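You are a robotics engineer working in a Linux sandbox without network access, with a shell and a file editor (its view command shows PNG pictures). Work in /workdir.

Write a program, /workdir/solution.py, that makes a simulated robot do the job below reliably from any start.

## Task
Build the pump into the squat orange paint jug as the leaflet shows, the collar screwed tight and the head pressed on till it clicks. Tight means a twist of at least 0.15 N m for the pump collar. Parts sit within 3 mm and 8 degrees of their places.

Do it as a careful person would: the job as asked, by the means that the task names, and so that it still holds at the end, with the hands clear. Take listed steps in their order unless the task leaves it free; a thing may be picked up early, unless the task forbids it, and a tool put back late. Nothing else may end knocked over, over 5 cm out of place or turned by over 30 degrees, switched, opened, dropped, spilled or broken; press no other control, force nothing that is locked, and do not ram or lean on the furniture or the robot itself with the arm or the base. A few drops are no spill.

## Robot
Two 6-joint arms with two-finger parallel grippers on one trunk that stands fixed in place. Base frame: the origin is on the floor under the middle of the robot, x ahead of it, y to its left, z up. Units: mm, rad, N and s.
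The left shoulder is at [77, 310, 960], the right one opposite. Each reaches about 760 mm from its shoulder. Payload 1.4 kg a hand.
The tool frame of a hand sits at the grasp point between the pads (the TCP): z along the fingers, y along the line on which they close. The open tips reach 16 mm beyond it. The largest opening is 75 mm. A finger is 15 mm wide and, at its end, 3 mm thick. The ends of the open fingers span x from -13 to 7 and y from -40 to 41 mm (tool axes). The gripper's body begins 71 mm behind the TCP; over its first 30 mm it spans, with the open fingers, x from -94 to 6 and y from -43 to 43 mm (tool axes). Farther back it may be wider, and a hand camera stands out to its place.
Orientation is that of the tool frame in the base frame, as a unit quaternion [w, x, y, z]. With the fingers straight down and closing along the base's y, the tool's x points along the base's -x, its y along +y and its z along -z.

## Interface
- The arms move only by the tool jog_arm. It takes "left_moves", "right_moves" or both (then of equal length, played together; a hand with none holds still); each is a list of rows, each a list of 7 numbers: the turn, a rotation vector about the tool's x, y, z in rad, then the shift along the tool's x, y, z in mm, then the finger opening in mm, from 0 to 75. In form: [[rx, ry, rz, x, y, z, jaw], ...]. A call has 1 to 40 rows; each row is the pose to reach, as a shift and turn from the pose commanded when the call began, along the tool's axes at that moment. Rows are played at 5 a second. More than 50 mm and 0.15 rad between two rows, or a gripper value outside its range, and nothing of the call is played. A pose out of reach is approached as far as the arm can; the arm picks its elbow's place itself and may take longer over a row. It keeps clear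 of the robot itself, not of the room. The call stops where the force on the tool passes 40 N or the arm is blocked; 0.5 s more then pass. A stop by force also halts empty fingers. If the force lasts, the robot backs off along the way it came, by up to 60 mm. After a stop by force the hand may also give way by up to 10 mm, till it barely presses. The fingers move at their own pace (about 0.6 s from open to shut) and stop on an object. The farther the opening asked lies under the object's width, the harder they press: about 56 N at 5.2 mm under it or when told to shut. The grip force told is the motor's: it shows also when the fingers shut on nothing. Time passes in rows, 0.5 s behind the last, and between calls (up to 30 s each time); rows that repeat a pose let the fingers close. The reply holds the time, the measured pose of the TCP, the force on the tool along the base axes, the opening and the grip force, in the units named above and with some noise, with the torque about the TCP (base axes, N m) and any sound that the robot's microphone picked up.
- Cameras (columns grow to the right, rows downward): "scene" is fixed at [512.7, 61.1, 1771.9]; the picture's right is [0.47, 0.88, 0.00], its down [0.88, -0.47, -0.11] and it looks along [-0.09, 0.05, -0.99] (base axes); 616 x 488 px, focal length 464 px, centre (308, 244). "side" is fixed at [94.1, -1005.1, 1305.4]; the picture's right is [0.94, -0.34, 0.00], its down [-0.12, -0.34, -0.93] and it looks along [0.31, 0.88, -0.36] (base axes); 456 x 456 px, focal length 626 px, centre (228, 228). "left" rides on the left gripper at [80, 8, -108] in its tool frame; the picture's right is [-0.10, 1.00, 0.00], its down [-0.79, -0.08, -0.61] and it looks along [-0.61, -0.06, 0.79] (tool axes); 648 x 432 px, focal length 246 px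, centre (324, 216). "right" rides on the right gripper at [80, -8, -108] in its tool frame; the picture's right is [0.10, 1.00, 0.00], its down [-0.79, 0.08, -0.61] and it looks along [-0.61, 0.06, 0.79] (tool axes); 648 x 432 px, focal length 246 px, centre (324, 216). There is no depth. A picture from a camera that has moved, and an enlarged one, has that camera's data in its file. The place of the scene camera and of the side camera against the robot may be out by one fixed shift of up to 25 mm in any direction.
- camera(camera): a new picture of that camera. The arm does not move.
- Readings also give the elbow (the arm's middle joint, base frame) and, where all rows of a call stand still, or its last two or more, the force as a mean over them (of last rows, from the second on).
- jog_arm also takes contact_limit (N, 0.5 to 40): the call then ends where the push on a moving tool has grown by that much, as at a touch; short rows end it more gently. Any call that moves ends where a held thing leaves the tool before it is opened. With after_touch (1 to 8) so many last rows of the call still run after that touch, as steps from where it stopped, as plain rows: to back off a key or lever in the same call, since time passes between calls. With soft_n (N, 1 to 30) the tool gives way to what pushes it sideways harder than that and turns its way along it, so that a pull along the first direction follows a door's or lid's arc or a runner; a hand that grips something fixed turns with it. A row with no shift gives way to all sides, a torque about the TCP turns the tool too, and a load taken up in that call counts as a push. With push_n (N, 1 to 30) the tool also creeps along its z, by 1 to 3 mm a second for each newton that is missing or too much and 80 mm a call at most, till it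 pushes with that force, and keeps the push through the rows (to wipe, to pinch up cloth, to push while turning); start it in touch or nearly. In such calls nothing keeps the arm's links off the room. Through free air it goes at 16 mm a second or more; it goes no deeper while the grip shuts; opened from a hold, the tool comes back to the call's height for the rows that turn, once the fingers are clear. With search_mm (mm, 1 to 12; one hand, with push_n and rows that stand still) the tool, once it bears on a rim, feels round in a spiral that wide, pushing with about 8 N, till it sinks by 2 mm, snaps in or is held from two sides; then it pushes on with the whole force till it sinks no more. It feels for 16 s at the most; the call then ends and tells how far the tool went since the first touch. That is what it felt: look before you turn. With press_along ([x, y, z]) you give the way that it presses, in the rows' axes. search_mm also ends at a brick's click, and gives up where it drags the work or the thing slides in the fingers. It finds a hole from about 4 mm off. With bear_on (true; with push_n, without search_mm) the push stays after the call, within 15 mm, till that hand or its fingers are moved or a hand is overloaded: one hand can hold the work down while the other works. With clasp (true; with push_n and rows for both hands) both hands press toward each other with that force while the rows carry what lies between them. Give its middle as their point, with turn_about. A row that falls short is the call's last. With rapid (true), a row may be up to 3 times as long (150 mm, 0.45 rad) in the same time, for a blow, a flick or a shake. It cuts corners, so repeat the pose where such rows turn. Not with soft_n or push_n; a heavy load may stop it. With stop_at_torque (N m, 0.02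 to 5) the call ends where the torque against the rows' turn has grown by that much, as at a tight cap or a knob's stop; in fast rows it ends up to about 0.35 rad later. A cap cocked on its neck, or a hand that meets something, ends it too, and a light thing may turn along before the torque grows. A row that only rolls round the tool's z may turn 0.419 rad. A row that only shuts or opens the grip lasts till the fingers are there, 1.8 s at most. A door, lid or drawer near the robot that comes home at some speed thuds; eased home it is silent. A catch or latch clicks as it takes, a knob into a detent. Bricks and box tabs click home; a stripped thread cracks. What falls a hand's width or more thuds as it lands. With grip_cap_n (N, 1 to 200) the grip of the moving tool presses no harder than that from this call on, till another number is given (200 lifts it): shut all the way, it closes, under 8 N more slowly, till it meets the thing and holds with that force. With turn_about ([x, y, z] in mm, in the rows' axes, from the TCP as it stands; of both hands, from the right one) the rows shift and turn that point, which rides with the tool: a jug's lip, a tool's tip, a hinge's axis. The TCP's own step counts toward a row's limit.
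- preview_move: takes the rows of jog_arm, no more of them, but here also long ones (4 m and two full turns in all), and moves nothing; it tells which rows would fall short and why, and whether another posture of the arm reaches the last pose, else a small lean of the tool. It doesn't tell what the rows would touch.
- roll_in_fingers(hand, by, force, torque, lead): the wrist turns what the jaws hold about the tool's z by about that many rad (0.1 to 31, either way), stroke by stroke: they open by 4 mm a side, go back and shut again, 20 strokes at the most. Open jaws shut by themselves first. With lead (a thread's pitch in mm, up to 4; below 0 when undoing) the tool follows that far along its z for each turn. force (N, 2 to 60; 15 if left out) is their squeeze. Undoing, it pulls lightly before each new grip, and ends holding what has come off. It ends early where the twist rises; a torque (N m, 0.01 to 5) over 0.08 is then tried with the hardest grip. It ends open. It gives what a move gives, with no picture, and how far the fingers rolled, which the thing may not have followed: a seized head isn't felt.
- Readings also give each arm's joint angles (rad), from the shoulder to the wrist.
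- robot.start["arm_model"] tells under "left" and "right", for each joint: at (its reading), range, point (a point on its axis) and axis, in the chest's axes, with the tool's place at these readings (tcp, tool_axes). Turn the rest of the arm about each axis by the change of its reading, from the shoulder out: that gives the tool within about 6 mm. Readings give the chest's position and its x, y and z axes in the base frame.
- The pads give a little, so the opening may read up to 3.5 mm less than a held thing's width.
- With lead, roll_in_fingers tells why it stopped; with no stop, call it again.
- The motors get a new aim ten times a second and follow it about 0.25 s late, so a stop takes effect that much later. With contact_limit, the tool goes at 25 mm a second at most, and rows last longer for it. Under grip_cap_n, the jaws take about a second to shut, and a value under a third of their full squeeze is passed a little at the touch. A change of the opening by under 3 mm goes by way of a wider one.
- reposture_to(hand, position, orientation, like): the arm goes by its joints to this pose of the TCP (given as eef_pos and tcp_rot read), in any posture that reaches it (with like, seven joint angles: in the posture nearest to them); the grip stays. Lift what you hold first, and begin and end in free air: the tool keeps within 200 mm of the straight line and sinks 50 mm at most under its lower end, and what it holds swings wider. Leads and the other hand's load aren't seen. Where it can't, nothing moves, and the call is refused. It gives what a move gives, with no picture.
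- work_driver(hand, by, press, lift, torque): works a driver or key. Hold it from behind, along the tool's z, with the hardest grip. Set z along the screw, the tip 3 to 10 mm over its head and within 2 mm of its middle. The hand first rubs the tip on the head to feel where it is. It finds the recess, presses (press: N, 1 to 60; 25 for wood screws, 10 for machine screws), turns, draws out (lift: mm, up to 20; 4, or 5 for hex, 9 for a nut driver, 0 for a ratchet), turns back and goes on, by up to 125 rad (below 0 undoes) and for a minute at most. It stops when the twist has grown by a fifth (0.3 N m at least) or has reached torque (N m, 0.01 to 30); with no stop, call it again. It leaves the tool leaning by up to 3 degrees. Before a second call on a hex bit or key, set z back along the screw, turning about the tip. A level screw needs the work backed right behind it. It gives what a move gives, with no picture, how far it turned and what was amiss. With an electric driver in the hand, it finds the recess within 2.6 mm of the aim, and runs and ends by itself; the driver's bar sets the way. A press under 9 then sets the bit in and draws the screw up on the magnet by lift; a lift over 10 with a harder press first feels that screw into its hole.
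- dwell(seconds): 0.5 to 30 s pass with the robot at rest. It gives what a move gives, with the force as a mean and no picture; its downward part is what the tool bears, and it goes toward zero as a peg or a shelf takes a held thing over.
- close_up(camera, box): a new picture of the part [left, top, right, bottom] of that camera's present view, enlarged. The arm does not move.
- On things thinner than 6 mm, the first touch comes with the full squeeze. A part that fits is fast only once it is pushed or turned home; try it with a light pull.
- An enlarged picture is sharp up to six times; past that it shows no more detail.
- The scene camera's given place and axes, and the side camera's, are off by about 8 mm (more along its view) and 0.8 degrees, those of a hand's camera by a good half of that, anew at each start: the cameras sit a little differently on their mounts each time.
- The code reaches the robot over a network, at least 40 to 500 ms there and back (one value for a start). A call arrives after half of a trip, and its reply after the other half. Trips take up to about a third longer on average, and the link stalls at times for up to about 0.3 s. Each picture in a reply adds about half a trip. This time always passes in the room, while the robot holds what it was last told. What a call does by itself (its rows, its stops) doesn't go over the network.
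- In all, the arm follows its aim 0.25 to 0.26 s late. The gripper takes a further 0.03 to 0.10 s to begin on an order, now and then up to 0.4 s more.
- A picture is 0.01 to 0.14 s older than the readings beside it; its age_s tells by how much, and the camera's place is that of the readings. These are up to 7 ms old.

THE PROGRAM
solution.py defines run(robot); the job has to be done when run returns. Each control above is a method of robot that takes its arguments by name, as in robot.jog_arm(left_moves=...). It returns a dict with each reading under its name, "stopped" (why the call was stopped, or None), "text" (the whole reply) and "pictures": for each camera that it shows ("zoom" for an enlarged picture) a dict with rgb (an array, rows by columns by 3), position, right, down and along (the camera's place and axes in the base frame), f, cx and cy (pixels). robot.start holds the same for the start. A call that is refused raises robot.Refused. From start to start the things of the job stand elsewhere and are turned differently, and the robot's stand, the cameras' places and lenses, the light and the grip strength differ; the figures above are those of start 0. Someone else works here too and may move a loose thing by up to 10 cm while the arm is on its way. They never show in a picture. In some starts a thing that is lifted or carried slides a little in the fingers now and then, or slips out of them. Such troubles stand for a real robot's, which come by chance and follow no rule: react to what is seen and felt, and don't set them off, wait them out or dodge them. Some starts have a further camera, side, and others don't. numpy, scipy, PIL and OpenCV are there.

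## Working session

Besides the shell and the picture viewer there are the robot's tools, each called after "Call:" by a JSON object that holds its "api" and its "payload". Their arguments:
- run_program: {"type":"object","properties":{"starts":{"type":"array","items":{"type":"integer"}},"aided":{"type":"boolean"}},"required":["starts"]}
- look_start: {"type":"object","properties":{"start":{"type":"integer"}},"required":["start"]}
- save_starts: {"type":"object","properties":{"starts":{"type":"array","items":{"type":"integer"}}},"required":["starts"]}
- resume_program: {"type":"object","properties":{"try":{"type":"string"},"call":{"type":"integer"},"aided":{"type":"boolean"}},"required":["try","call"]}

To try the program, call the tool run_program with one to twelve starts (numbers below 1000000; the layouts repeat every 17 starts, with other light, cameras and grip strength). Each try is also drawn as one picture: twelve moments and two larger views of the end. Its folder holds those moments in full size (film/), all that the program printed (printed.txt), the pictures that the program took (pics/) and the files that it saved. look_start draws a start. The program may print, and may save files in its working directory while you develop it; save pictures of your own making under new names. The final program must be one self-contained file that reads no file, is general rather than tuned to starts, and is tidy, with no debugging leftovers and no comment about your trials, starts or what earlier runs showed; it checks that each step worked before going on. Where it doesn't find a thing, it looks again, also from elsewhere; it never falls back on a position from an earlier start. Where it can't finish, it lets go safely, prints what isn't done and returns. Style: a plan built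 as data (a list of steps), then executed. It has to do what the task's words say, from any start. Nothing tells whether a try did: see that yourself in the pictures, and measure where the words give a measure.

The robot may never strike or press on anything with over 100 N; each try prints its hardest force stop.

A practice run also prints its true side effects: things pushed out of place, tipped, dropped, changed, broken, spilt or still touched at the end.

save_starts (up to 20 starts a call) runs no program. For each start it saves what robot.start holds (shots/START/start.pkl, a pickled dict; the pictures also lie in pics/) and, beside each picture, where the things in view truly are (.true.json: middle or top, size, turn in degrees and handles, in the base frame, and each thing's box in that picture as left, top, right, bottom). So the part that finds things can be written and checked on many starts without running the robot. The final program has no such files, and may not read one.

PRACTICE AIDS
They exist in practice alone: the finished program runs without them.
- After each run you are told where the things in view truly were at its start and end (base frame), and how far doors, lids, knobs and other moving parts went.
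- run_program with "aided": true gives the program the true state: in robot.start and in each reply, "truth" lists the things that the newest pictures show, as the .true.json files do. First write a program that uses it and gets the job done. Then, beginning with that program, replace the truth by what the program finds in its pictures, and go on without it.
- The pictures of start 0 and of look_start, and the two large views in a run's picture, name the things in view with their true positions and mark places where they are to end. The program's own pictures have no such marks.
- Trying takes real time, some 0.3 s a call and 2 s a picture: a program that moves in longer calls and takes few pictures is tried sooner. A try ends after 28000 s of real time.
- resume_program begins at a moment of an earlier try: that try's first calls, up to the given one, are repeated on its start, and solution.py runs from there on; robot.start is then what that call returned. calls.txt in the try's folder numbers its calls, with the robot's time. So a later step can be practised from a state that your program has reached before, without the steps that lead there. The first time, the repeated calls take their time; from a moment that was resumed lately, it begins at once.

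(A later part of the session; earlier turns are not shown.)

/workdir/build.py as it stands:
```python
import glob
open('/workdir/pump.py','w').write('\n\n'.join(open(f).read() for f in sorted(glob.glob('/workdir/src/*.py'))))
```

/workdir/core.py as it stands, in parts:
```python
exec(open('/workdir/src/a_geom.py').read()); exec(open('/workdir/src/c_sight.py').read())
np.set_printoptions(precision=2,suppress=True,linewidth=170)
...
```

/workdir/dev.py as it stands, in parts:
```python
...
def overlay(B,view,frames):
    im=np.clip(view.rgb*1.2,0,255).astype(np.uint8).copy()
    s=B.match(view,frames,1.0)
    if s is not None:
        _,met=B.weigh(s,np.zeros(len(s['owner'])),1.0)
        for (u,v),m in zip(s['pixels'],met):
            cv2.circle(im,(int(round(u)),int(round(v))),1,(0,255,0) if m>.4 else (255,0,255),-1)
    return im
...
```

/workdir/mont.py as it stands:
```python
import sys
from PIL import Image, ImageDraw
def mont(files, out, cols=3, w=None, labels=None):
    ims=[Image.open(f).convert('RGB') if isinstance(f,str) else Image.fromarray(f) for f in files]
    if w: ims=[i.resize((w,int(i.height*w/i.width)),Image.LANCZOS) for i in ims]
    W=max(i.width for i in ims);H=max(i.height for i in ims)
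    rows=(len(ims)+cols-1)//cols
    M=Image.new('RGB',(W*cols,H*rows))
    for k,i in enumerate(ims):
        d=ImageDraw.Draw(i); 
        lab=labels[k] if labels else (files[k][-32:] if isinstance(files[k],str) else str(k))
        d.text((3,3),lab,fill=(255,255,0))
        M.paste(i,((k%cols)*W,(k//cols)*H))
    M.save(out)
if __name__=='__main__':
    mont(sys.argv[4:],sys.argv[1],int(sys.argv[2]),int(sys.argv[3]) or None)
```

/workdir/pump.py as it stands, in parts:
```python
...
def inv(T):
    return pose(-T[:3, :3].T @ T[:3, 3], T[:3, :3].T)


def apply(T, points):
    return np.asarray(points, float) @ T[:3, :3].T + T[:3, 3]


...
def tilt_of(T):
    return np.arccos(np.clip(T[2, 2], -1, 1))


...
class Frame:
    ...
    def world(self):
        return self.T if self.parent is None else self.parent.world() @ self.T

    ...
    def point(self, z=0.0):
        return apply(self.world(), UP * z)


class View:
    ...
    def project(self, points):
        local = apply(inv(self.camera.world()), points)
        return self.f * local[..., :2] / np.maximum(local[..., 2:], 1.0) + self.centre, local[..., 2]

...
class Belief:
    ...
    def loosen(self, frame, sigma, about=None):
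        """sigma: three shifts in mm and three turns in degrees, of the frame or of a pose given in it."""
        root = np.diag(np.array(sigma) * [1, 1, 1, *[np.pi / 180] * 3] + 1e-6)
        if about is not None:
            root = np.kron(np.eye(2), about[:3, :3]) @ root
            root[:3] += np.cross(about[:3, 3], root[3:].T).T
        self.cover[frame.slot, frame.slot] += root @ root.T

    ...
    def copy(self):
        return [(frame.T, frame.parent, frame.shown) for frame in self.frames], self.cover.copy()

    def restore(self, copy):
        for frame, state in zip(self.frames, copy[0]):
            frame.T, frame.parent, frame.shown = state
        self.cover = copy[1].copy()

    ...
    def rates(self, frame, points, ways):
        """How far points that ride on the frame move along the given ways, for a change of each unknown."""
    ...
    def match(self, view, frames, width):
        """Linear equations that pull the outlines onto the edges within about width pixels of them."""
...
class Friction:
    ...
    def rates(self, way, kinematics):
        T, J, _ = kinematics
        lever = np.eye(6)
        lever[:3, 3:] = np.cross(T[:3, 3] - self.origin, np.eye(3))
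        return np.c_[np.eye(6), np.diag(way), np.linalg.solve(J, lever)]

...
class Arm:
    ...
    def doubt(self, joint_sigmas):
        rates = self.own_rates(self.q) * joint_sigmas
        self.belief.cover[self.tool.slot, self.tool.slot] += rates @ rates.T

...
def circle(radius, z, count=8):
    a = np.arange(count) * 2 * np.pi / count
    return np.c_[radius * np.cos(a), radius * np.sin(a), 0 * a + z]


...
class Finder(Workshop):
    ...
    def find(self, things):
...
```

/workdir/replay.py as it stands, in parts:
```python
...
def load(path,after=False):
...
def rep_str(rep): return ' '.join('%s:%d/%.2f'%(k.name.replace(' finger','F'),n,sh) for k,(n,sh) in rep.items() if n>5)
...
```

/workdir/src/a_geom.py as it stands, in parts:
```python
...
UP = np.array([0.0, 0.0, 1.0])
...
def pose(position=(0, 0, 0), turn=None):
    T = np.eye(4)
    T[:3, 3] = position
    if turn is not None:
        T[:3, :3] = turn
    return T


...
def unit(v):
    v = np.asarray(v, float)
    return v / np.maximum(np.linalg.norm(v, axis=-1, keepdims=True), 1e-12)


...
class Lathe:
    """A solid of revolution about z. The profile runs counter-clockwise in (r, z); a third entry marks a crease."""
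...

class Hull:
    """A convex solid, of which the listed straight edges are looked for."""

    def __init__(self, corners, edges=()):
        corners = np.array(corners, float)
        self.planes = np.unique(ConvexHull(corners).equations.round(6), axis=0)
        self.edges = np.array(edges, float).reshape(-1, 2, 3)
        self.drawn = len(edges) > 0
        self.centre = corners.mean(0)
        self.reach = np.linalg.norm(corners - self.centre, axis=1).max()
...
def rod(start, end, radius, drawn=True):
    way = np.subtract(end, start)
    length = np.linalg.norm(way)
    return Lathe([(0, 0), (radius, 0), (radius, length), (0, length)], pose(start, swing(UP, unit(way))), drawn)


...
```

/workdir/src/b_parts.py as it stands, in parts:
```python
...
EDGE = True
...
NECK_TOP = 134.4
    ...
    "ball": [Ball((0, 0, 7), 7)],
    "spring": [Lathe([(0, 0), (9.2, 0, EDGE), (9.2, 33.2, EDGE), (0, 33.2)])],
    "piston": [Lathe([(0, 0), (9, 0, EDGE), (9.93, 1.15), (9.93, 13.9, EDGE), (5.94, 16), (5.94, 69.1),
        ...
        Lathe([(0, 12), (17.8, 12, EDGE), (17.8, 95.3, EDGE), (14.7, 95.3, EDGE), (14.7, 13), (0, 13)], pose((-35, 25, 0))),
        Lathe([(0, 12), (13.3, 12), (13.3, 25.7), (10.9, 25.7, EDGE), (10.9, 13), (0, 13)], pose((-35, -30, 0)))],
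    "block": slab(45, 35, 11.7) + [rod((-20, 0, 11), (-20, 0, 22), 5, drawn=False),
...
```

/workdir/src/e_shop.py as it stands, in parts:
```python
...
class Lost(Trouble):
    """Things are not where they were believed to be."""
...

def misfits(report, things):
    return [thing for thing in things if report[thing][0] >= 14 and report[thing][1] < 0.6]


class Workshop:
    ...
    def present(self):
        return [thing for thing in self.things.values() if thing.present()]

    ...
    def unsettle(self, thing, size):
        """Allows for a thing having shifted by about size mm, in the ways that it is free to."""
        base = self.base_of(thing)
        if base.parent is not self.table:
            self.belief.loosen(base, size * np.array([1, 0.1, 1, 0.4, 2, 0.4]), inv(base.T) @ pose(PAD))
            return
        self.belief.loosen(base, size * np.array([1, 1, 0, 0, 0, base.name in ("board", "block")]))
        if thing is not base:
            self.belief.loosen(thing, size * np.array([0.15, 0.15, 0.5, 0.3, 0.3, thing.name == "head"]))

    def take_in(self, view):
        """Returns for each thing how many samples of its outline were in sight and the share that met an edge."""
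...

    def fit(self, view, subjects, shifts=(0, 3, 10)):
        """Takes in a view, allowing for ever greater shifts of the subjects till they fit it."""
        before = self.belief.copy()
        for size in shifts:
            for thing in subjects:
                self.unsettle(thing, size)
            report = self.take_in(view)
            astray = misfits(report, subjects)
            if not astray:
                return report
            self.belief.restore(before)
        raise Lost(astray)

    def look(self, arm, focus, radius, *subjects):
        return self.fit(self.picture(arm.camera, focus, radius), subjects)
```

View /workdir/v/m.jpg

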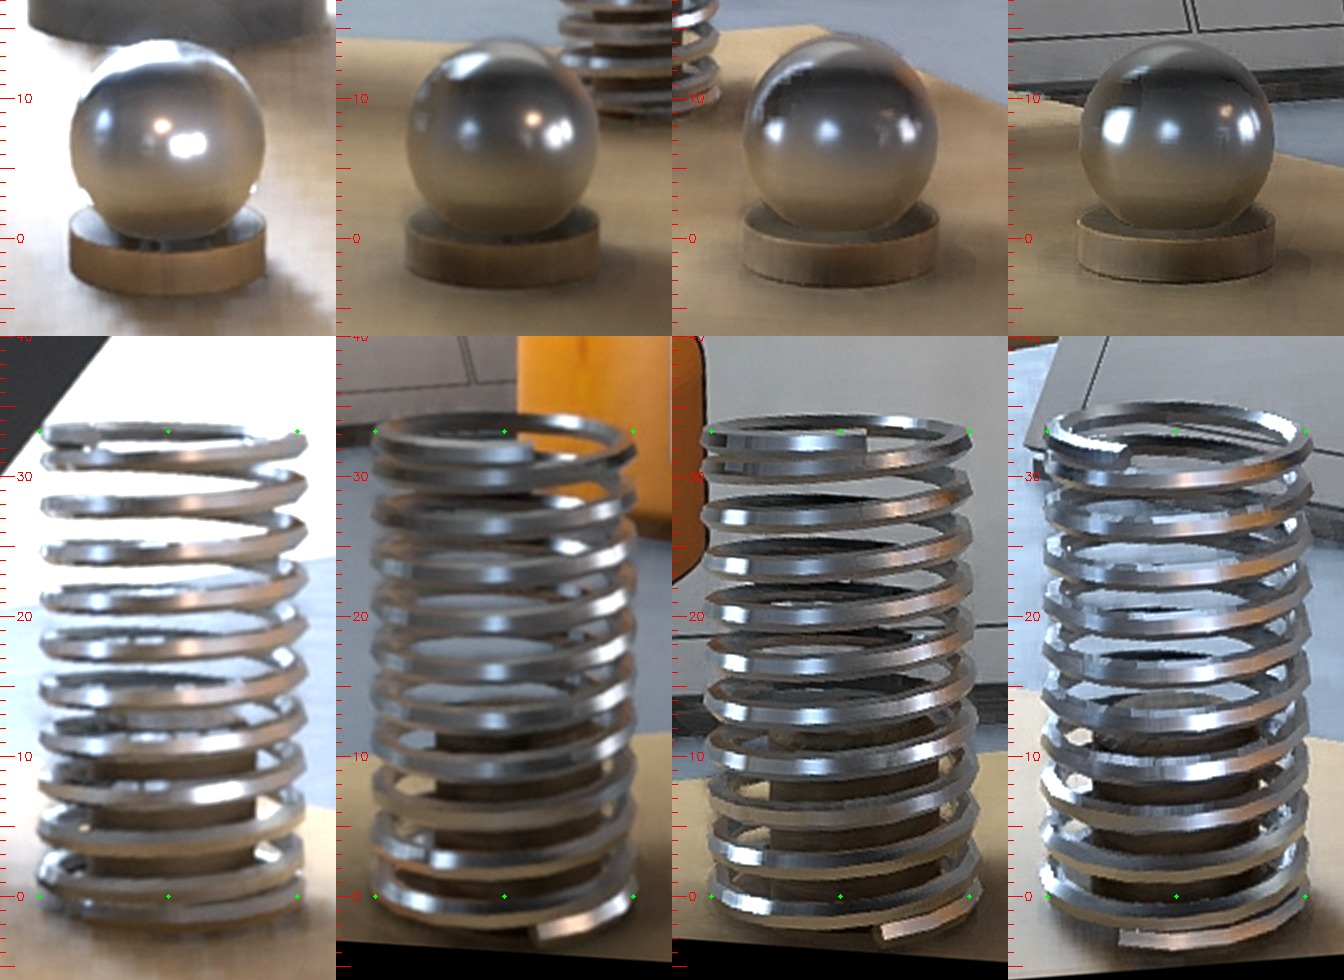

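```bash
cd /workdir; nproc; free -g | head -2; grep -h "TRUTH moved" runs/03[01]_*/dev.log | awk '{print $3}' | sort | uniq -c; grep "TRUTH moved \(jug\|block\|board\)" runs/03[01]_*/dev.log | cut -c1-150
python3 - <<'E'
import re
p='/workdir/src/a_geom.py'; s=open(p).read()
s=s.replace('''class Hull:
    """A convex solid''','''class Coil(Lathe):
    """A spring about z whose wire ends toward -y and has the listed heights at the listed turns. From afar, a cylinder."""

    def __init__(self, radius, wire, turns, heights):
        outer, top = radius + wire, heights[-1] + wire
        super().__init__([(0, 0), (outer - 0.2, 0, True), (outer - 0.2, top - 0.6, True), (0, top - 0.6)])
        self.radius, self.wire, self.turns, self.heights = radius, wire, turns, heights
        self.core = rod(UP * 2 * wire, UP * (top - 2 * wire), radius - wire)

    def outline(self, eye, spacing):
        if spacing > 2 * self.wire:
            return super().outline(eye, spacing)
        t = np.arange(0, self.turns[-1], 0.4 * spacing / self.radius)
        out = np.c_[np.sin(2 * np.pi * t), -np.cos(2 * np.pi * t), 0 * t]
        wire = self.radius * out + np.interp(t, self.turns, self.heights)[:, None] * UP
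        shown = (out @ unit(eye * [1, 1, 0]) > 0) | (t > self.turns[-2])
        tangents, wire = unit(np.gradient(wire, axis=0))[shown], wire[shown]
        normals = unit(np.cross(tangents, eye - wire))
        normals = np.r_[normals, -normals]
        return np.r_[wire, wire] + self.wire * normals, np.r_[tangents, tangents], normals

    def hides(self, eye, points):
        return self.core.hides(eye, points)


class Hull:
    """A convex solid''')
open(p,'w').write(s)
p='/workdir/src/b_parts.py'; s=open(p).read()
s=s.replace('''[Lathe([(0, 0), (9.2, 0, EDGE), (9.2, 33.2, EDGE), (0, 33.2)])]''','''[Coil(8.6, 0.8, (0, 1, 10, 11), (0.8, 2.5, 32, 33.2))]''')
s=s.replace('''(10.9, 13), (0, 13)], pose((-35, -30, 0)))],''','''(10.9, 13), (0, 13)], pose((-35, -30, 0))),
        rod((40, -30, 12), (40, -30, 15), 7, drawn=False)],''')
open(p,'w').write(s)
E
python3 build.py; grep -h "^p[0-9]* .* f[6-9][0-9][0-9] .*spring:[0-9][0-9][0-9]" runs/030_start1/dev.log | cut -c1-150 | head
```

```text
2
               total        used        free      shared  buff/cache   available
Mem:               3           0           3           0           0           3
     17 ball
      2 board
      2 collar
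     14 head
      2 piston
     17 spring
runs/031_start17/dev.log:  TRUTH moved board [471. 149. 787.] -> [470. 147. 804.] tilt 11
runs/031_start17/dev.log:  TRUTH moved board [470. 147. 804.] -> [467. 136. 787.] tilt 0
p044 #78 right f695 0.7s dtool [-1.1  1.6 -0.1] ball:52/0.94 spring:153/0.82 piston:77/0.92 board:512/0.86 rightF:117/0.91 rightF:130/0.95
p045 #80 right f876 0.7s dtool [0.7 0.9 0.1] ball:68/0.93 spring:153/0.79 piston:61/0.91 board:390/0.82 rightF:153/0.88 rightF:171/0.92
p046 #85 right f763 0.8s dtool [ 0.5 -0.4 -0.6] held [-0.1  0.   0.2 -0.  -0.   0. ] ball:42/1.00 spring:164/0.85 piston:158/0.92 board:358/0.96 right
p055 #103 right f683 0.8s dtool [ 1.1  0.8 -0.4] spring:186/0.78 piston:7/0.88 board:237/0.93 rightF:119/0.45 rightF:137/0.39
p056 #106 right f869 0.7s dtool [ 0.1  1.1 -0.3] spring:220/0.82 board:198/0.98 rightF:151/0.90 rightF:166/0.83
p057 #115 right f772 0.5s dtool [-0.4 -0.5 -0. ] held [-1.4 -0.   0.7 -0.2  0.3  0.2] spring:190/0.87 board:371/0.96 rightF:117/0.98 rightF:128/0.98
p062 #125 right f994 0.7s dtool [ 2.  -0.5 -0.7] held [ 0.3 -0.  -0.8  0.1  0.  -0.1] jug:144/0.85 barrel:514/0.96 spring:138/0.73 rightF:17/0.93 righ
```

```bash
cd /workdir; cat > t19.py <<'E'
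from replay import *
import re,pump
from scipy.optimize import minimize
sel=[]
for f in sorted(glob.glob('runs/03[01]_*/dev.log')):
    if 'start14' in f or 'start17' in f: continue
    txt=open(f).read(); a=txt.find('===== 3'); b=txt.find('jaws',a)
    ls=[l for l in txt[a:b].split('\n') if re.match(r'p\d+ .* f[6-9]\d\d ',l)]
    if ls: sel.append(f[:-7]+ls[-1].split()[0]+'.pkl')
print(len(sel))
data=[]
for f in sel:
    J,v,d=load(f,True); W=J.things['spring'].world(); C=v.camera.world()
    data.append((v,inv(C)@W))
def score(par,v,M,shift):
    R,w,h0,h1,h2,h3=par
    c=Coil(R,w,(0,1,10,11),(h0,h1,h2,h3)); eye=inv(M)[:3,3]
    P,T,N=c.outline(eye,0.6); P=P+shift
    k=~c.hides(eye,P+.2*N); P,N=P[k],N[k]
    def at(P):
        l=apply(M,P); px=(v.f*l[:,:2]/l[:,2:]+v.centre).astype(np.float32)
        return cv2.remap(v.smooth,px[None,:,0],px[None,:,1],cv2.INTER_LINEAR,borderMode=cv2.BORDER_REPLICATE)[0]
    g=np.linalg.norm(at(P+.15*N)-at(P-.15*N),axis=1)
    return (g/(g+20)).mean()
par=np.array([8.6,.8,.8,2.5,32,33.2]); shifts=np.zeros((len(data),3))
rng=np.random.default_rng(0)
for it in range(4):
    for i,(v,M) in enumerate(data):
        best=score(par,v,M,shifts[i])
        for _ in range(60):
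            s=(shifts[i]+rng.normal(size=3)*.25).clip(-.8,.8); sc=score(par,v,M,s)
            if sc>best: best,shifts[i]=sc,s
    tot=lambda p:np.mean([score(p,v,M,s) for (v,M),s in zip(data,shifts)])
    best=tot(par)
    for _ in range(150):
        p=par+rng.normal(size=6)*[.2,.06,.3,.3,.3,.3]*(rng.random(6)<.4); sc=tot(p)
        if sc>best: best,par=sc,p
    print(it,par.round(2).tolist(),best,shifts.mean(0).round(2).tolist(),shifts.std(0).round(2).tolist())
ims=[]
for (v,M),s in list(zip(data,shifts))[:12:2]:
    c=Coil(par[0],par[1],(0,1,10,11),par[2:]); eye=inv(M)[:3,3]; P,T,N=c.outline(eye,.5); P=P[~c.hides(eye,P+.2*N)]+s
    l=apply(M,P); px=v.f*l[:,:2]/l[:,2:]+v.centre; lo=px.min(0).astype(int)-10; hi=px.max(0).astype(int)+10; lo=lo.clip(0)
    im=cv2.resize(np.clip(v.rgb[lo[1]:hi[1],lo[0]:hi[0]]*1.2,0,255).astype(np.uint8),None,fx=3,fy=3,interpolation=cv2.INTER_CUBIC)
    for u,w in (px-lo+.5)*3-.5: cv2.circle(im,(int(round(u)),int(round(w))),1,(0,255,0),-1)
    ims.append(im[::-1,::-1].copy())
mont(ims,'v/m.jpg',3)
E
python3 t19.py
```

```text
15
0 [8.64, 0.8, 0.84, 2.5, 32.0, 33.4] 0.60434604 [0.0, 0.0, -0.24] [0.21, 0.4, 0.27]
1 [8.64, 0.81, 1.49, 2.5, 32.03, 33.45] 0.61202544 [-0.09, 0.05, -0.26] [0.22, 0.47, 0.25]
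2 [8.64, 0.83, 1.54, 2.5, 32.03, 33.45] 0.61752534 [-0.12, 0.13, -0.31] [0.3, 0.51, 0.27]
3 [8.64, 0.83, 1.54, 2.5, 32.03, 33.47] 0.61907655 [-0.08, 0.12, -0.3] [0.27, 0.57, 0.28]
```

View /workdir/v/m.jpg

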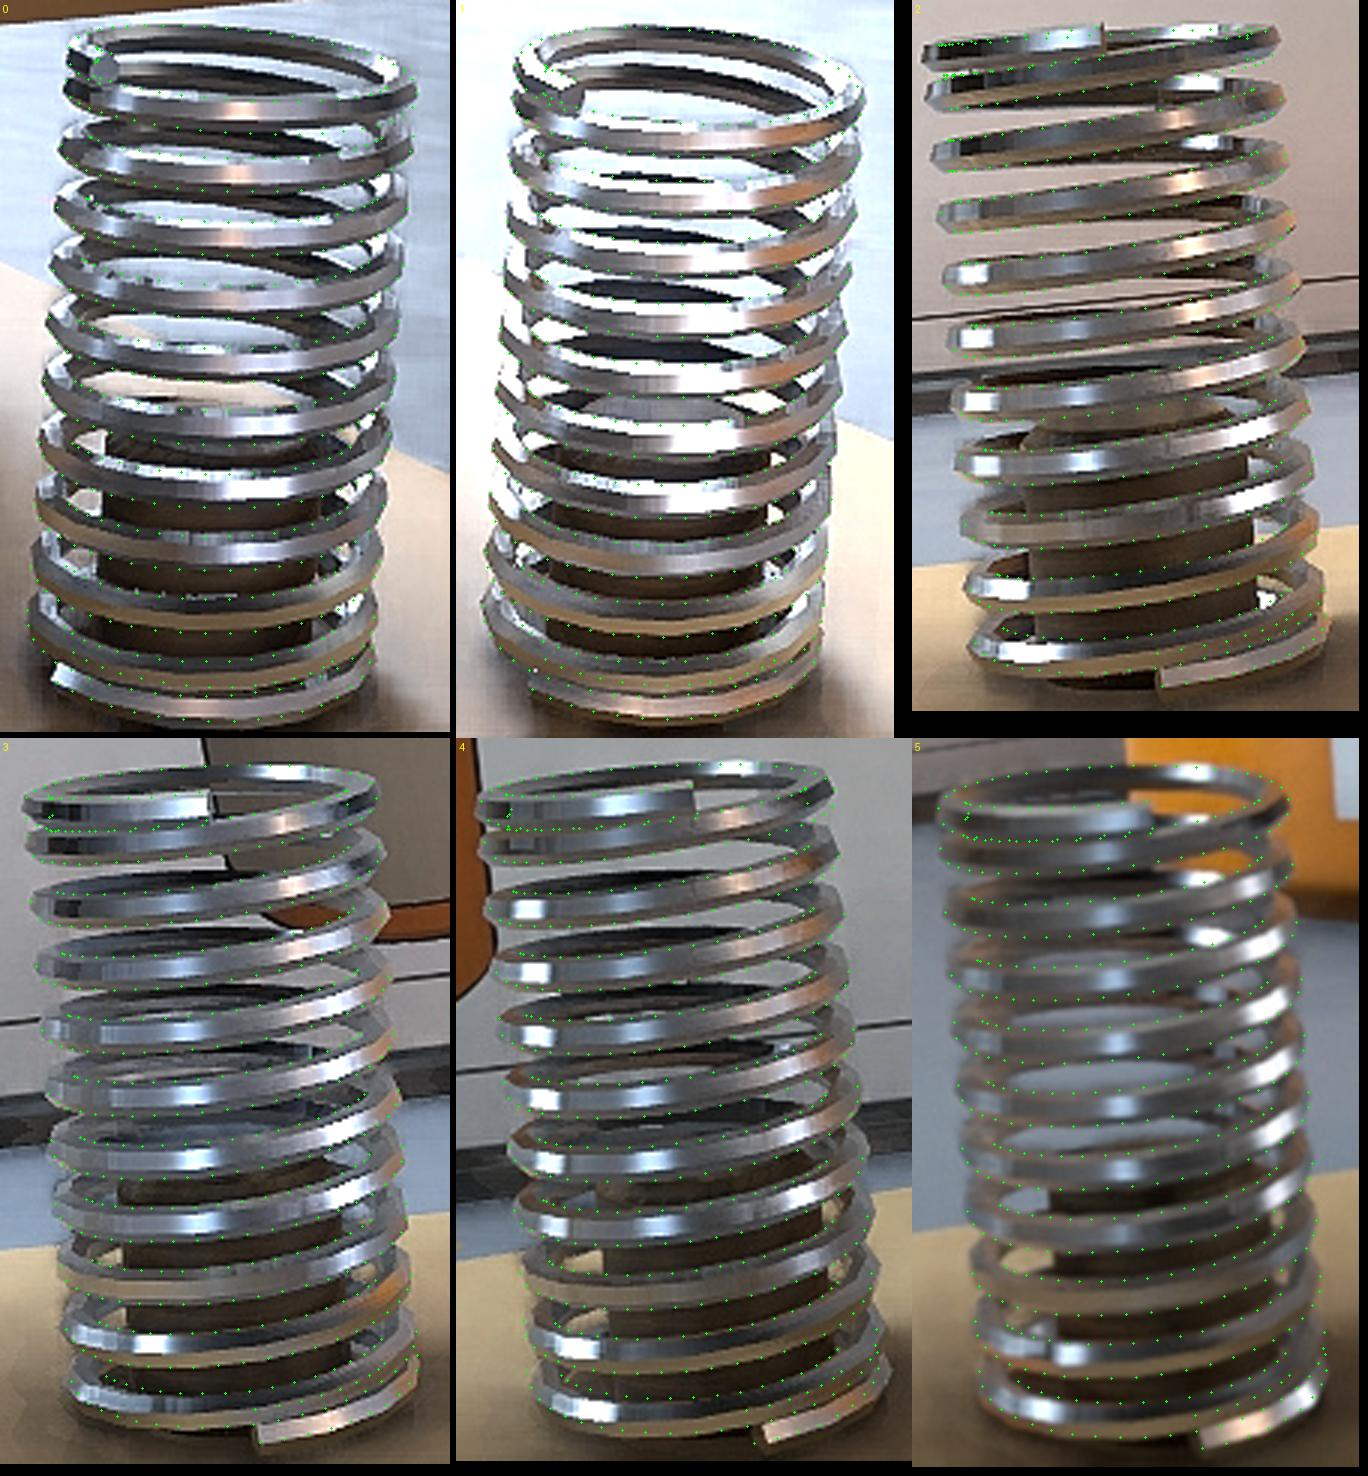

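```bash
cd /workdir; python3 - <<'E'
import re,glob,numpy as np,collections
sh=collections.defaultdict(list); mer=[]
for f in glob.glob('runs/03[01]_*/dev.log'):
    if any(k in f for k in('start14','start17','start20','start22')): continue
    for l in open(f):
        if re.match(r'p\d+ ',l):
            r=[(a,int(b),float(c)) for a,b,c in re.findall(r'(\w+):(\d+)/([\d.]+)',l)]
            for a,b,c in r:
                if b>=14: sh[a].append(c)
            if r: w=np.sqrt([b for a,b,c in r]); mer.append(w@[c for a,b,c in r]/w.sum())
for k,v in sh.items(): print(k,len(v),np.percentile(v,[1,3,10,25,50]).round(2))
print('merit',np.percentile(mer,[1,3,10,25,50]).round(2))
E
grep -n "TROUBLE\|^p" runs/031_start22/dev.log | sed -n '14,36p' | cut -c1-220
```

```text
jug 1388 [0.68 0.81 0.88 0.92 0.96]
barrel 851 [0.68 0.84 0.9  0.93 0.95]
ball 155 [0.38 0.44 0.72 0.86 0.91]
spring 334 [0.23 0.45 0.73 0.78 0.84]
piston 1058 [0.82 0.9  0.93 0.95 0.97]
board 692 [0.65 0.88 0.92 0.94 0.97]
collar 1081 [0.47 0.86 0.91 0.93 0.95]
ring 549 [0.84 0.87 0.91 0.94 0.96]
head 744 [0.72 0.78 0.85 0.89 0.93]
block 551 [0.68 0.79 0.86 0.88 0.93]
leftF 1271 [0.49 0.72 0.87 0.92 0.96]
rightF 2225 [0.8  0.85 0.9  0.94 0.97]
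merit [0.73 0.85 0.89 0.92 0.95]
36:p013 #27 left f245 0.5s dtool [-0.8 -1.   0.7] held [-0.4  0.2  1.3 -0.3  0.6  0.5] barrel:208/0.98 leftF:66/0.98 leftF:64/0.99
37:p014 #28 right f786 0.6s dtool [ 0.7 -0.1  0.4] held [ 0.1  0.  -0.3  0.  -0.3 -0. ] jug:225/0.96 barrel:181/0.96 board:26/0.99 rightF:134/0.97 rightF:157/0.96
40:p015 #30 right f1473 0.8s dtool [0.2 0.3 0.2] held [-0.1 -0.   0.3 -0.   0.1  0. ] jug:406/0.98 barrel:134/0.99 rightF:117/0.91
41:p016 #31 left f816 0.5s dtool [0.1 0.1 0.2] held [ 0.2 -0.1  0.1  0.   0.  -0.1] barrel:298/0.96
44:p017 #33 right f1473 0.8s dtool [0.2 0.3 0.5] held [-0.1  0.   1.6  0.   0.2 -0.1] jug:356/0.98 barrel:188/0.93 rightF:116/0.91
45:p018 #34 left f865 0.7s dtool [ 0.7  0.5 -0. ] held [ 0.3 -0.  -0.3 -0.  -0.1  0. ] jug:406/0.38 barrel:205/0.94 head:76/0.23
46:p019 #34 left f865 0.6s dtool [-0.6 -0.1 -0.4] held [ 1.  -0.1 -2.1 -0.  -1.4  0.1] jug:443/0.62 barrel:254/0.95 head:129/0.30
48:p020 #36 right f1473 0.9s dtool [-0.2  1.   0.3] held [-0.   0.   0.1  0.   0.5 -0. ] jug:343/0.43 barrel:187/0.94 rightF:58/0.96
49:p021 #36 right f1473 0.7s dtool [ 0.1  0.2 -0. ] held [-0.7  0.   1.7  0.3  0.7 -0.6] jug:355/0.98 barrel:206/0.93 rightF:58/0.96
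50:p022 #37 left f914 0.8s dtool [-0.4 -0.7  0.3] held [ 0.3  0.  -0.2 -0.3  0.   0.5] jug:367/0.36 barrel:217/0.96 head:80/0.22
51:p023 #37 left f914 0.7s dtool [-0.  -1.5 -0.3] held [ 0.6 -0.  -1.4 -0.3 -0.6  0.6] jug:429/0.56 barrel:246/0.97 head:112/0.31
52:p024 #37 left f914 0.7s dtool [-0.2 -0.8 -0.6] held [ 0.6 -0.  -1.4 -0.3 -0.6  0.6] jug:428/0.59 barrel:247/0.97 head:124/0.28
53:TROUBLE call 37 pic 25 Lost('lost sight of the jug')
55:p025 #39 scene f670 0.3s dtool held [ 4.5 -1.1 -1.7 -0.2  0.6  0.1] jug:63/0.94 barrel:60/0.90 piston:8/0.95 ring:34/0.92 head:42/0.94 board:89/0.91 block:53/1.01 leftF:16/0.90 leftF:16/0.79
56:p026 #40 scene f2106 0.8s dtool held [-5.1 -1.4 -0.1 -1.2 -0.5  1.8] jug:209/0.93 barrel:171/0.82 head:102/0.92 board:17/0.84 block:91/1.00 leftF:54/0.78 leftF:57/0.67
60:p027 #43 right f245 0.8s dtool [-0.9 -0.3 -1.1] held [ 0.4  0.1  0.3  0.2  0.4 -0.3] jug:128/0.94 barrel:68/0.63 ball:12/0.88 spring:31/0.95 piston:40/0.98 collar:44/0.96 head:87/0.93 board:196/0.97 block:83/0.93 righ
61:p028 #44 left f245 0.6s dtool [0.1 0.2 0. ] held [-0.3  1.   0.9  0.2  0.2 -0.1] barrel:211/0.92 leftF:71/0.98 leftF:63/1.00
62:p029 #45 right f772 0.3s dtool [ 0.5  0.1 -0.4] held [-0.1  0.   0.1  0.   0.2 -0. ] jug:224/0.96 barrel:193/0.37 rightF:128/0.98 rightF:164/0.95
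63:p030 #45 right f772 0.7s dtool [ 0.  -0.  -0.3] held [ 9.3  0.1 -2.1 -0.3  4.6  0.6] jug:224/0.96 barrel:201/0.42 rightF:128/0.98 rightF:164/0.95
64:p031 #45 right f772 0.5s dtool [ 0.1  0.1 -0.3] held [-18.5  -0.2  -4.1  -0.6  -2.6   1.1] jug:224/0.96 barrel:167/0.62 rightF:128/0.98 rightF:164/0.95
67:p032 #50 right f1473 0.8s dtool [0.  0.2 0. ] held [ 0.   0.2  0.4 -0.1 -2.2  0.1] jug:428/0.98 barrel:125/0.79 rightF:122/0.91
68:p033 #51 left f906 0.6s dtool [2.5 1.2 1.5] held [ 1.3 -1.  -0.2  1.2  1.  -1.5] barrel:305/0.47
69:p034 #51 left f906 0.5s dtool [ 0.3 -0.2  0.2] held [ 0.6  0.9 -3.9  1.5  4.3 -2.3] jug:8/0.29 barrel:302/0.53
```

```bash
cd /workdir; python3 - <<'E'
p='/workdir/src/b_parts.py'; s=open(p).read()
s=s.replace('Coil(8.6, 0.8, (0, 1, 10, 11), (0.8, 2.5, 32, 33.2))','Coil(8.6, 0.82, (0, 1, 10, 11), (0.8, 2.3, 31.7, 33.2))')
open(p,'w').write(s)
p='/workdir/src/e_shop.py'; s=open(p).read()
a=s.index('    def fit(self, view'); b=s.index('    def look(self')
s=s[:a]+'''    def fit(self, view, subjects, shifts=(0, 3, 10)):
        """Takes in a view, allowing for ever greater shifts of the hands and the things till they fit it well."""
        before, best, doubtful = self.belief.copy(), None, subjects
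        for size in shifts:
            self.belief.restore(before)
            for arm in self.arms:
                arm.doubt(np.full(6, 0.001 * size))
            for thing in doubtful:
                self.unsettle(thing, size)
            report = self.take_in(view)
            if best is None or merit(report, subjects) > merit(best, subjects) + 0.03:
                best, after = report, self.belief.copy()
            if merit(best, subjects) > 0.85 and not misfits(best, subjects, 0.78):
                break
            doubtful = dict.fromkeys([*subjects, *misfits(best, self.present(), 0.78)])
        astray = misfits(best, subjects)
        self.belief.restore(before if astray else after)
        if astray:
            raise Lost(astray)
        return best

'''+s[b:]
s=s.replace('''def misfits(report, things):
    return [thing for thing in things if report[thing][0] >= 14 and report[thing][1] < 0.6]
''','''def misfits(report, things, least=0.62):
    return [thing for thing in things if report[thing][0] >= 14 and report[thing][1] < least]


def merit(report, subjects):
    counts, shares = np.transpose(list(report.values()))
    weights = np.sqrt(counts) * [1 + (frame in subjects) for frame in report] + 1e-9
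    return weights @ shares / weights.sum()
''')
s=s.replace('''            self.belief.loosen(thing, size * np.array([0.15, 0.15, 0.5, 0.3, 0.3, thing.name == "head"]))''','''            wobble = 1.2 if thing.name == "spring" else 0.3
            self.belief.loosen(thing, size * np.array([wobble / 2, wobble / 2, 0.5, wobble, wobble, thing.name == "head"]))''')
open(p,'w').write(s)
E
python3 build.py; cat > t20.py <<'E'
from replay import *
import re
def rel(J):
    b=J.things['barrel']; P=np.array([J.jug.point(NECK_TOP)]*3); loc=apply(inv(b.world()),P[0]); own=b.point(max(loc[2],0))
    A=J.belief.rates(b,np.array([own]*3),np.eye(3))-J.belief.rates(J.jug,P,np.eye(3)); C=A@J.belief.cover@A.T
    return (own-P[0])[:2],np.sqrt(np.linalg.eigvalsh(C[:2,:2]))
for f in sorted(glob.glob('runs/03[01]_*/dev.log')):
    txt=open(f).read(); a=txt.find('===== 1'); a=txt.find('jaws',a); side=txt[a+5]
    ls=[l for l in txt[a:].split('\n') if re.match(r'p\d+ #\d+ %s.* jug:\d\d\d'%side,l)]
    p=f[:-7]+ls[0].split()[0]+'.pkl'
    J,v,d=load(p); r0,s0=rel(J)
    try: rep=J.fit(v,[J.things['barrel'],J.jug])
    except Lost as e: print(f,'lost'); continue
    r1,s1=rel(J); print(p[5:-4],'f%d'%v.f,'sd',s0,'change',r1-r0,'%.1f'%np.linalg.norm(r1-r0),rep_str(rep))
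E
python3 t20.py
```

```text
030_start1/p018 f833 sd [0.1 0.8] change [0.3 0.5] 0.6 jug:437/0.96 barrel:245/0.93
030_start10/p018 f982 sd [0.1 0.9] change [0.  0.1] 0.1 jug:387/0.95 barrel:261/0.92 head:96/0.90 block:109/0.79
030_start12/p018 f874 sd [0.1 0.9] change [-5.1 -6.5] 8.2 jug:417/0.90 barrel:251/0.92
030_start4/p018 f842 sd [0.1 0.8] change [0.3 0.5] 0.6 jug:462/0.97 barrel:216/0.98
030_start6/p020 f891 sd [0.1 0.8] change [0.6 1.2] 1.3 jug:455/0.97 barrel:208/0.97
030_start8/p018 f874 sd [0.1 0.8] change [ 0. -0.] 0.0 jug:445/0.86 barrel:253/0.93
031_start101/p019 f906 sd [0.1 0.9] change [-1.3 -2.4] 2.7 jug:435/0.94 barrel:250/0.95 block:6/0.86
031_start13/p018 f874 sd [0.1 0.8] change [0.6 1.2] 1.4 jug:432/0.88 barrel:241/0.92
031_start14/p019 f914 sd [0.1 0.8] change [-0.9 -1.2] 1.5 jug:450/0.95 barrel:243/0.93
031_start15/p023 f833 sd [0.1 0.8] change [-1.2 -1.6] 2.0 jug:415/0.96 barrel:269/0.97
031_start17/p018 f731 sd [0.1 0.8] change [-0.8 -1.5] 1.7 jug:351/0.93 barrel:249/0.94
031_start19/p018 f828 sd [0.1 0.8] change [0.1 0.1] 0.1 jug:453/0.95 barrel:252/0.93
031_start20/p025 f810 sd [0.2 0.8] change [-0.5 -0.3] 0.6 jug:319/0.93 barrel:279/0.94
031_start203/p020 f824 sd [0.1 0.9] change [-0.2 -0.3] 0.3 jug:432/0.94 barrel:248/0.94 block:21/0.93
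runs/031_start22/dev.log lost
031_start24/p018 f869 sd [0.1 0.9] change [-1. -1.] 1.4 jug:385/0.86 barrel:235/0.92
031_start26/p018 f920 sd [0.1 0.8] change [-0.8 -1.3] 1.5 jug:421/0.95 barrel:257/0.93 head:154/0.90 block:16/0.98
031_start28/p018 f906 sd [0.1 0.9] change [1.4 1.5] 2.0 jug:449/0.97 barrel:241/0.96
```

```bash
cd /workdir; sed -n '26,47p' runs/031_start22/dev.log | cut -c1-200; python3 mont.py v/m.jpg 3 480 runs/031_start22/p01{4,5,6,7,8}.jpg runs/030_start12/p018.jpg
```

```text
  #16 drive l 5 asked [ -0.3   2.6 -12.5] err [ 0.7 -1.2  1.2] F [ 0.1 -1.2  1. ] w 39.9 q3 2.2
  #16 settle l True calls 1 from [ 0.3 -2.5 12.5] left [ 0.7 -1.3  1.3] tol 1.5 2.5
p010 #17 left f842 0.7s dtool [ 0.1 -0.5  0.4] jug:6/0.99 barrel:431/0.95 leftF:163/0.97 leftF:145/0.97
  #20 settle l True calls 3 from [ 0.9 -1.8  6.7] left [-0.1 -0.3 -0.2] tol 1.0 1.0
  #21 jaws l 0 -> 25.6 F [-1.4 -0.1  0.7] grip 26.0
  #22 drive l 20 asked [ -0.   0. 100.] err [-0.6  1.2 -0.7] F [ 0.9 -0.1 -1.5] w 25.6 q3 2.0
p011 #23 left f731 0.7s dtool [ 0. -0.  0.] held [-0.4  0.  -0.1  0.2  0.3 -0.4] barrel:409/0.98 leftF:98/0.96 leftF:84/0.95
  #24 drive l 14 asked [  50.1 -196.5   44.3] err [ 0.8 -0.8  1.3] F [-3.9  3.6 -2.2] w 25.6 q3 1.0
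  #25 drive r 16 asked [136.9 207.7 -51.1] err [ 0.  -0.3 -1.3] F [-1.5 -0.4 -0.1] w 74.8 q3 2.0
p012 #26 right f245 0.6s dtool [-1.6 -3.6 -0.2] held [ 0.6  0.  -1.2  0.3  0.1 -0.5] jug:129/0.95 barrel:64/0.94 ball:12/0.89 spring:29/0.88 piston:38/0.97 collar:60/0.97 head:92/0.92 board:179/0.97 b
p013 #27 left f245 0.5s dtool [-0.8 -1.   0.7] held [-0.4  0.2  1.3 -0.3  0.6  0.5] barrel:208/0.98 leftF:66/0.98 leftF:64/0.99
p014 #28 right f786 0.6s dtool [ 0.7 -0.1  0.4] held [ 0.1  0.  -0.3  0.  -0.3 -0. ] jug:225/0.96 barrel:181/0.96 board:26/0.99 rightF:134/0.97 rightF:157/0.96
  #29 drive l 6 asked [  1.5  -5.8 -20. ] err [ 0.3  0.6 -0.8] F [-1.8  1.6 -0.7] w 25.6 q3 1.1
  #29 settle l True calls 1 from [-5.   2.7 20. ] left [-0.3  1.1 -0.8] tol 2.1 2.0
p015 #30 right f1473 0.8s dtool [0.2 0.3 0.2] held [-0.1 -0.   0.3 -0.   0.1  0. ] jug:406/0.98 barrel:134/0.99 rightF:117/0.91
p016 #31 left f816 0.5s dtool [0.1 0.1 0.2] held [ 0.2 -0.1  0.1  0.   0.  -0.1] barrel:298/0.96
  #32 drive l 13 asked [ -2.1  -1.3 -61.9] err [-0.3  0.1  1.2] F [-0.8  0.6  0.6] w 25.5 q3 1.3
  #32 settle l True calls 1 from [ 1.7  1.6 61.8] left [-0.4  0.2  1.1] tol 0.7 2.0
p017 #33 right f1473 0.8s dtool [0.2 0.3 0.5] held [-0.1  0.   1.6  0.   0.2 -0.1] jug:356/0.98 barrel:188/0.93 rightF:116/0.91
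p018 #34 left f865 0.7s dtool [ 0.7  0.5 -0. ] held [ 0.3 -0.  -0.3 -0.  -0.1  0. ] jug:406/0.38 barrel:205/0.94 head:76/0.23
p019 #34 left f865 0.6s dtool [-0.6 -0.1 -0.4] held [ 1.  -0.1 -2.1 -0.  -1.4  0.1] jug:443/0.62 barrel:254/0.95 head:129/0.30
  #35 settle l True calls 1 from [ 2.9 -7.9 -3.4] left [ 0.4  0.2 -1.4] tol 0.7 2.0
```

View /workdir/v/m.jpg

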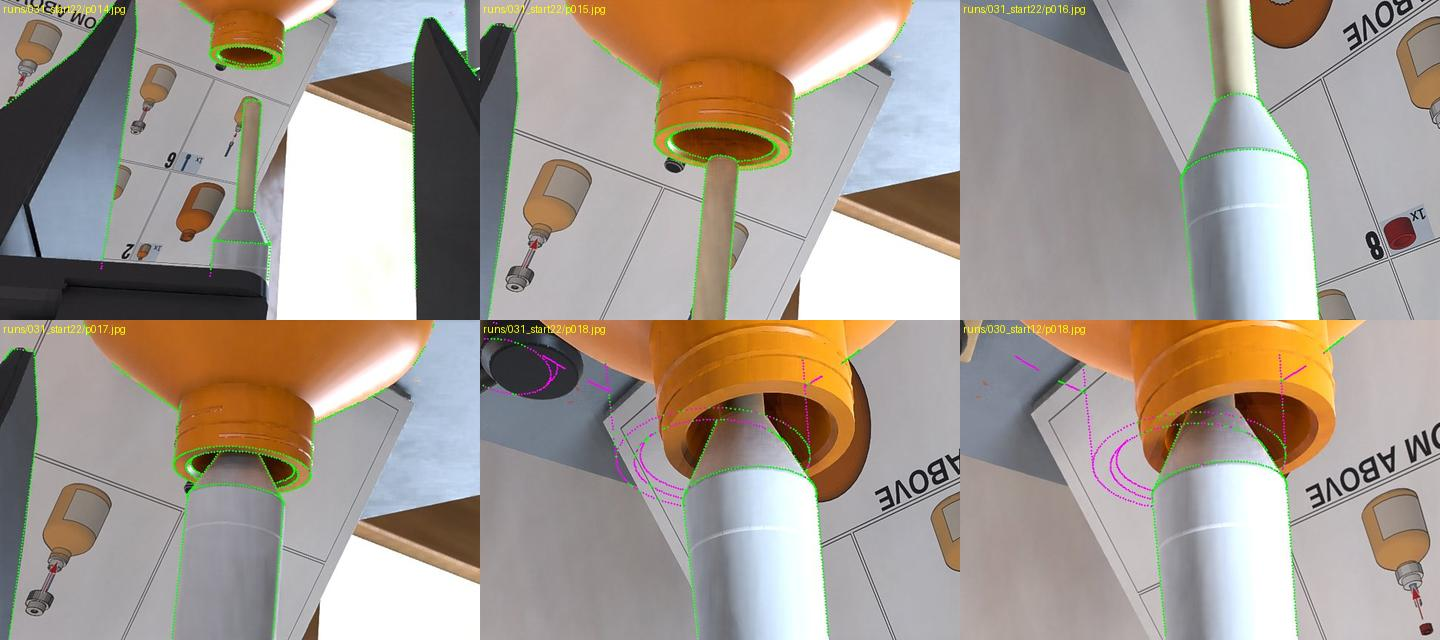

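```bash
cd /workdir; cat > t21.py <<'E'
from replay import *
ims=[]
for run,p in (('031_start22','017'),('030_start12','017'),('030_start4','017')):
    J,v,d=load('runs/%s/p%s.pkl'%(run,p),True)
    print(run,'dist',np.linalg.norm(v.camera.point()-J.jug.point(134)),{k:d['truth'][k]['size'] for k in('jug','barrel')},d['truth']['jug']['centre'],d['truth']['barrel']['centre'],d['truth']['barrel']['tilt'],'belief barrel-jug',J.things['barrel'].point(68)-J.jug.point(), np.degrees(tilt_of(J.things['barrel'].world())))
    im=overlay(J.belief,v,[J.jug,J.things['barrel']]); px=v.project(J.jug.point(140))[0].astype(int)
    ims.append(cv2.resize(im[max(px[1]-130,0):px[1]+150,px[0]-125:px[0]+125],None,fx=2,fy=2,interpolation=cv2.INTER_CUBIC))
mont(ims,'v/m.jpg',3)
E
python3 t21.py
```

```text
031_start22 dist 304.0041490251488 {'jug': [104.0, 104.0, 134.0], 'barrel': [37.0, 35.0, 137.0]} [555.0, -93.0, 807.0] [553.0, -96.0, 885.0] 2 belief barrel-jug [  5.1   3.1 140.2] 0.7537676798615425
030_start12 dist 304.3945193160834 {'jug': [104.0, 104.0, 134.0], 'barrel': [37.0, 35.0, 137.0]} [567.0, -79.0, 807.0] [563.0, -82.0, 884.0] 2 belief barrel-jug [  2.7   2.3 139.7] 0.8719033467045425
030_start4 dist 257.5853788765877 {'jug': [104.0, 104.0, 134.0], 'barrel': [37.0, 35.0, 137.0]} [595.0, -62.0, 807.0] [595.0, -62.0, 883.0] 0 belief barrel-jug [  0.4  -0.9 142.4] 0.47740152598828306
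```

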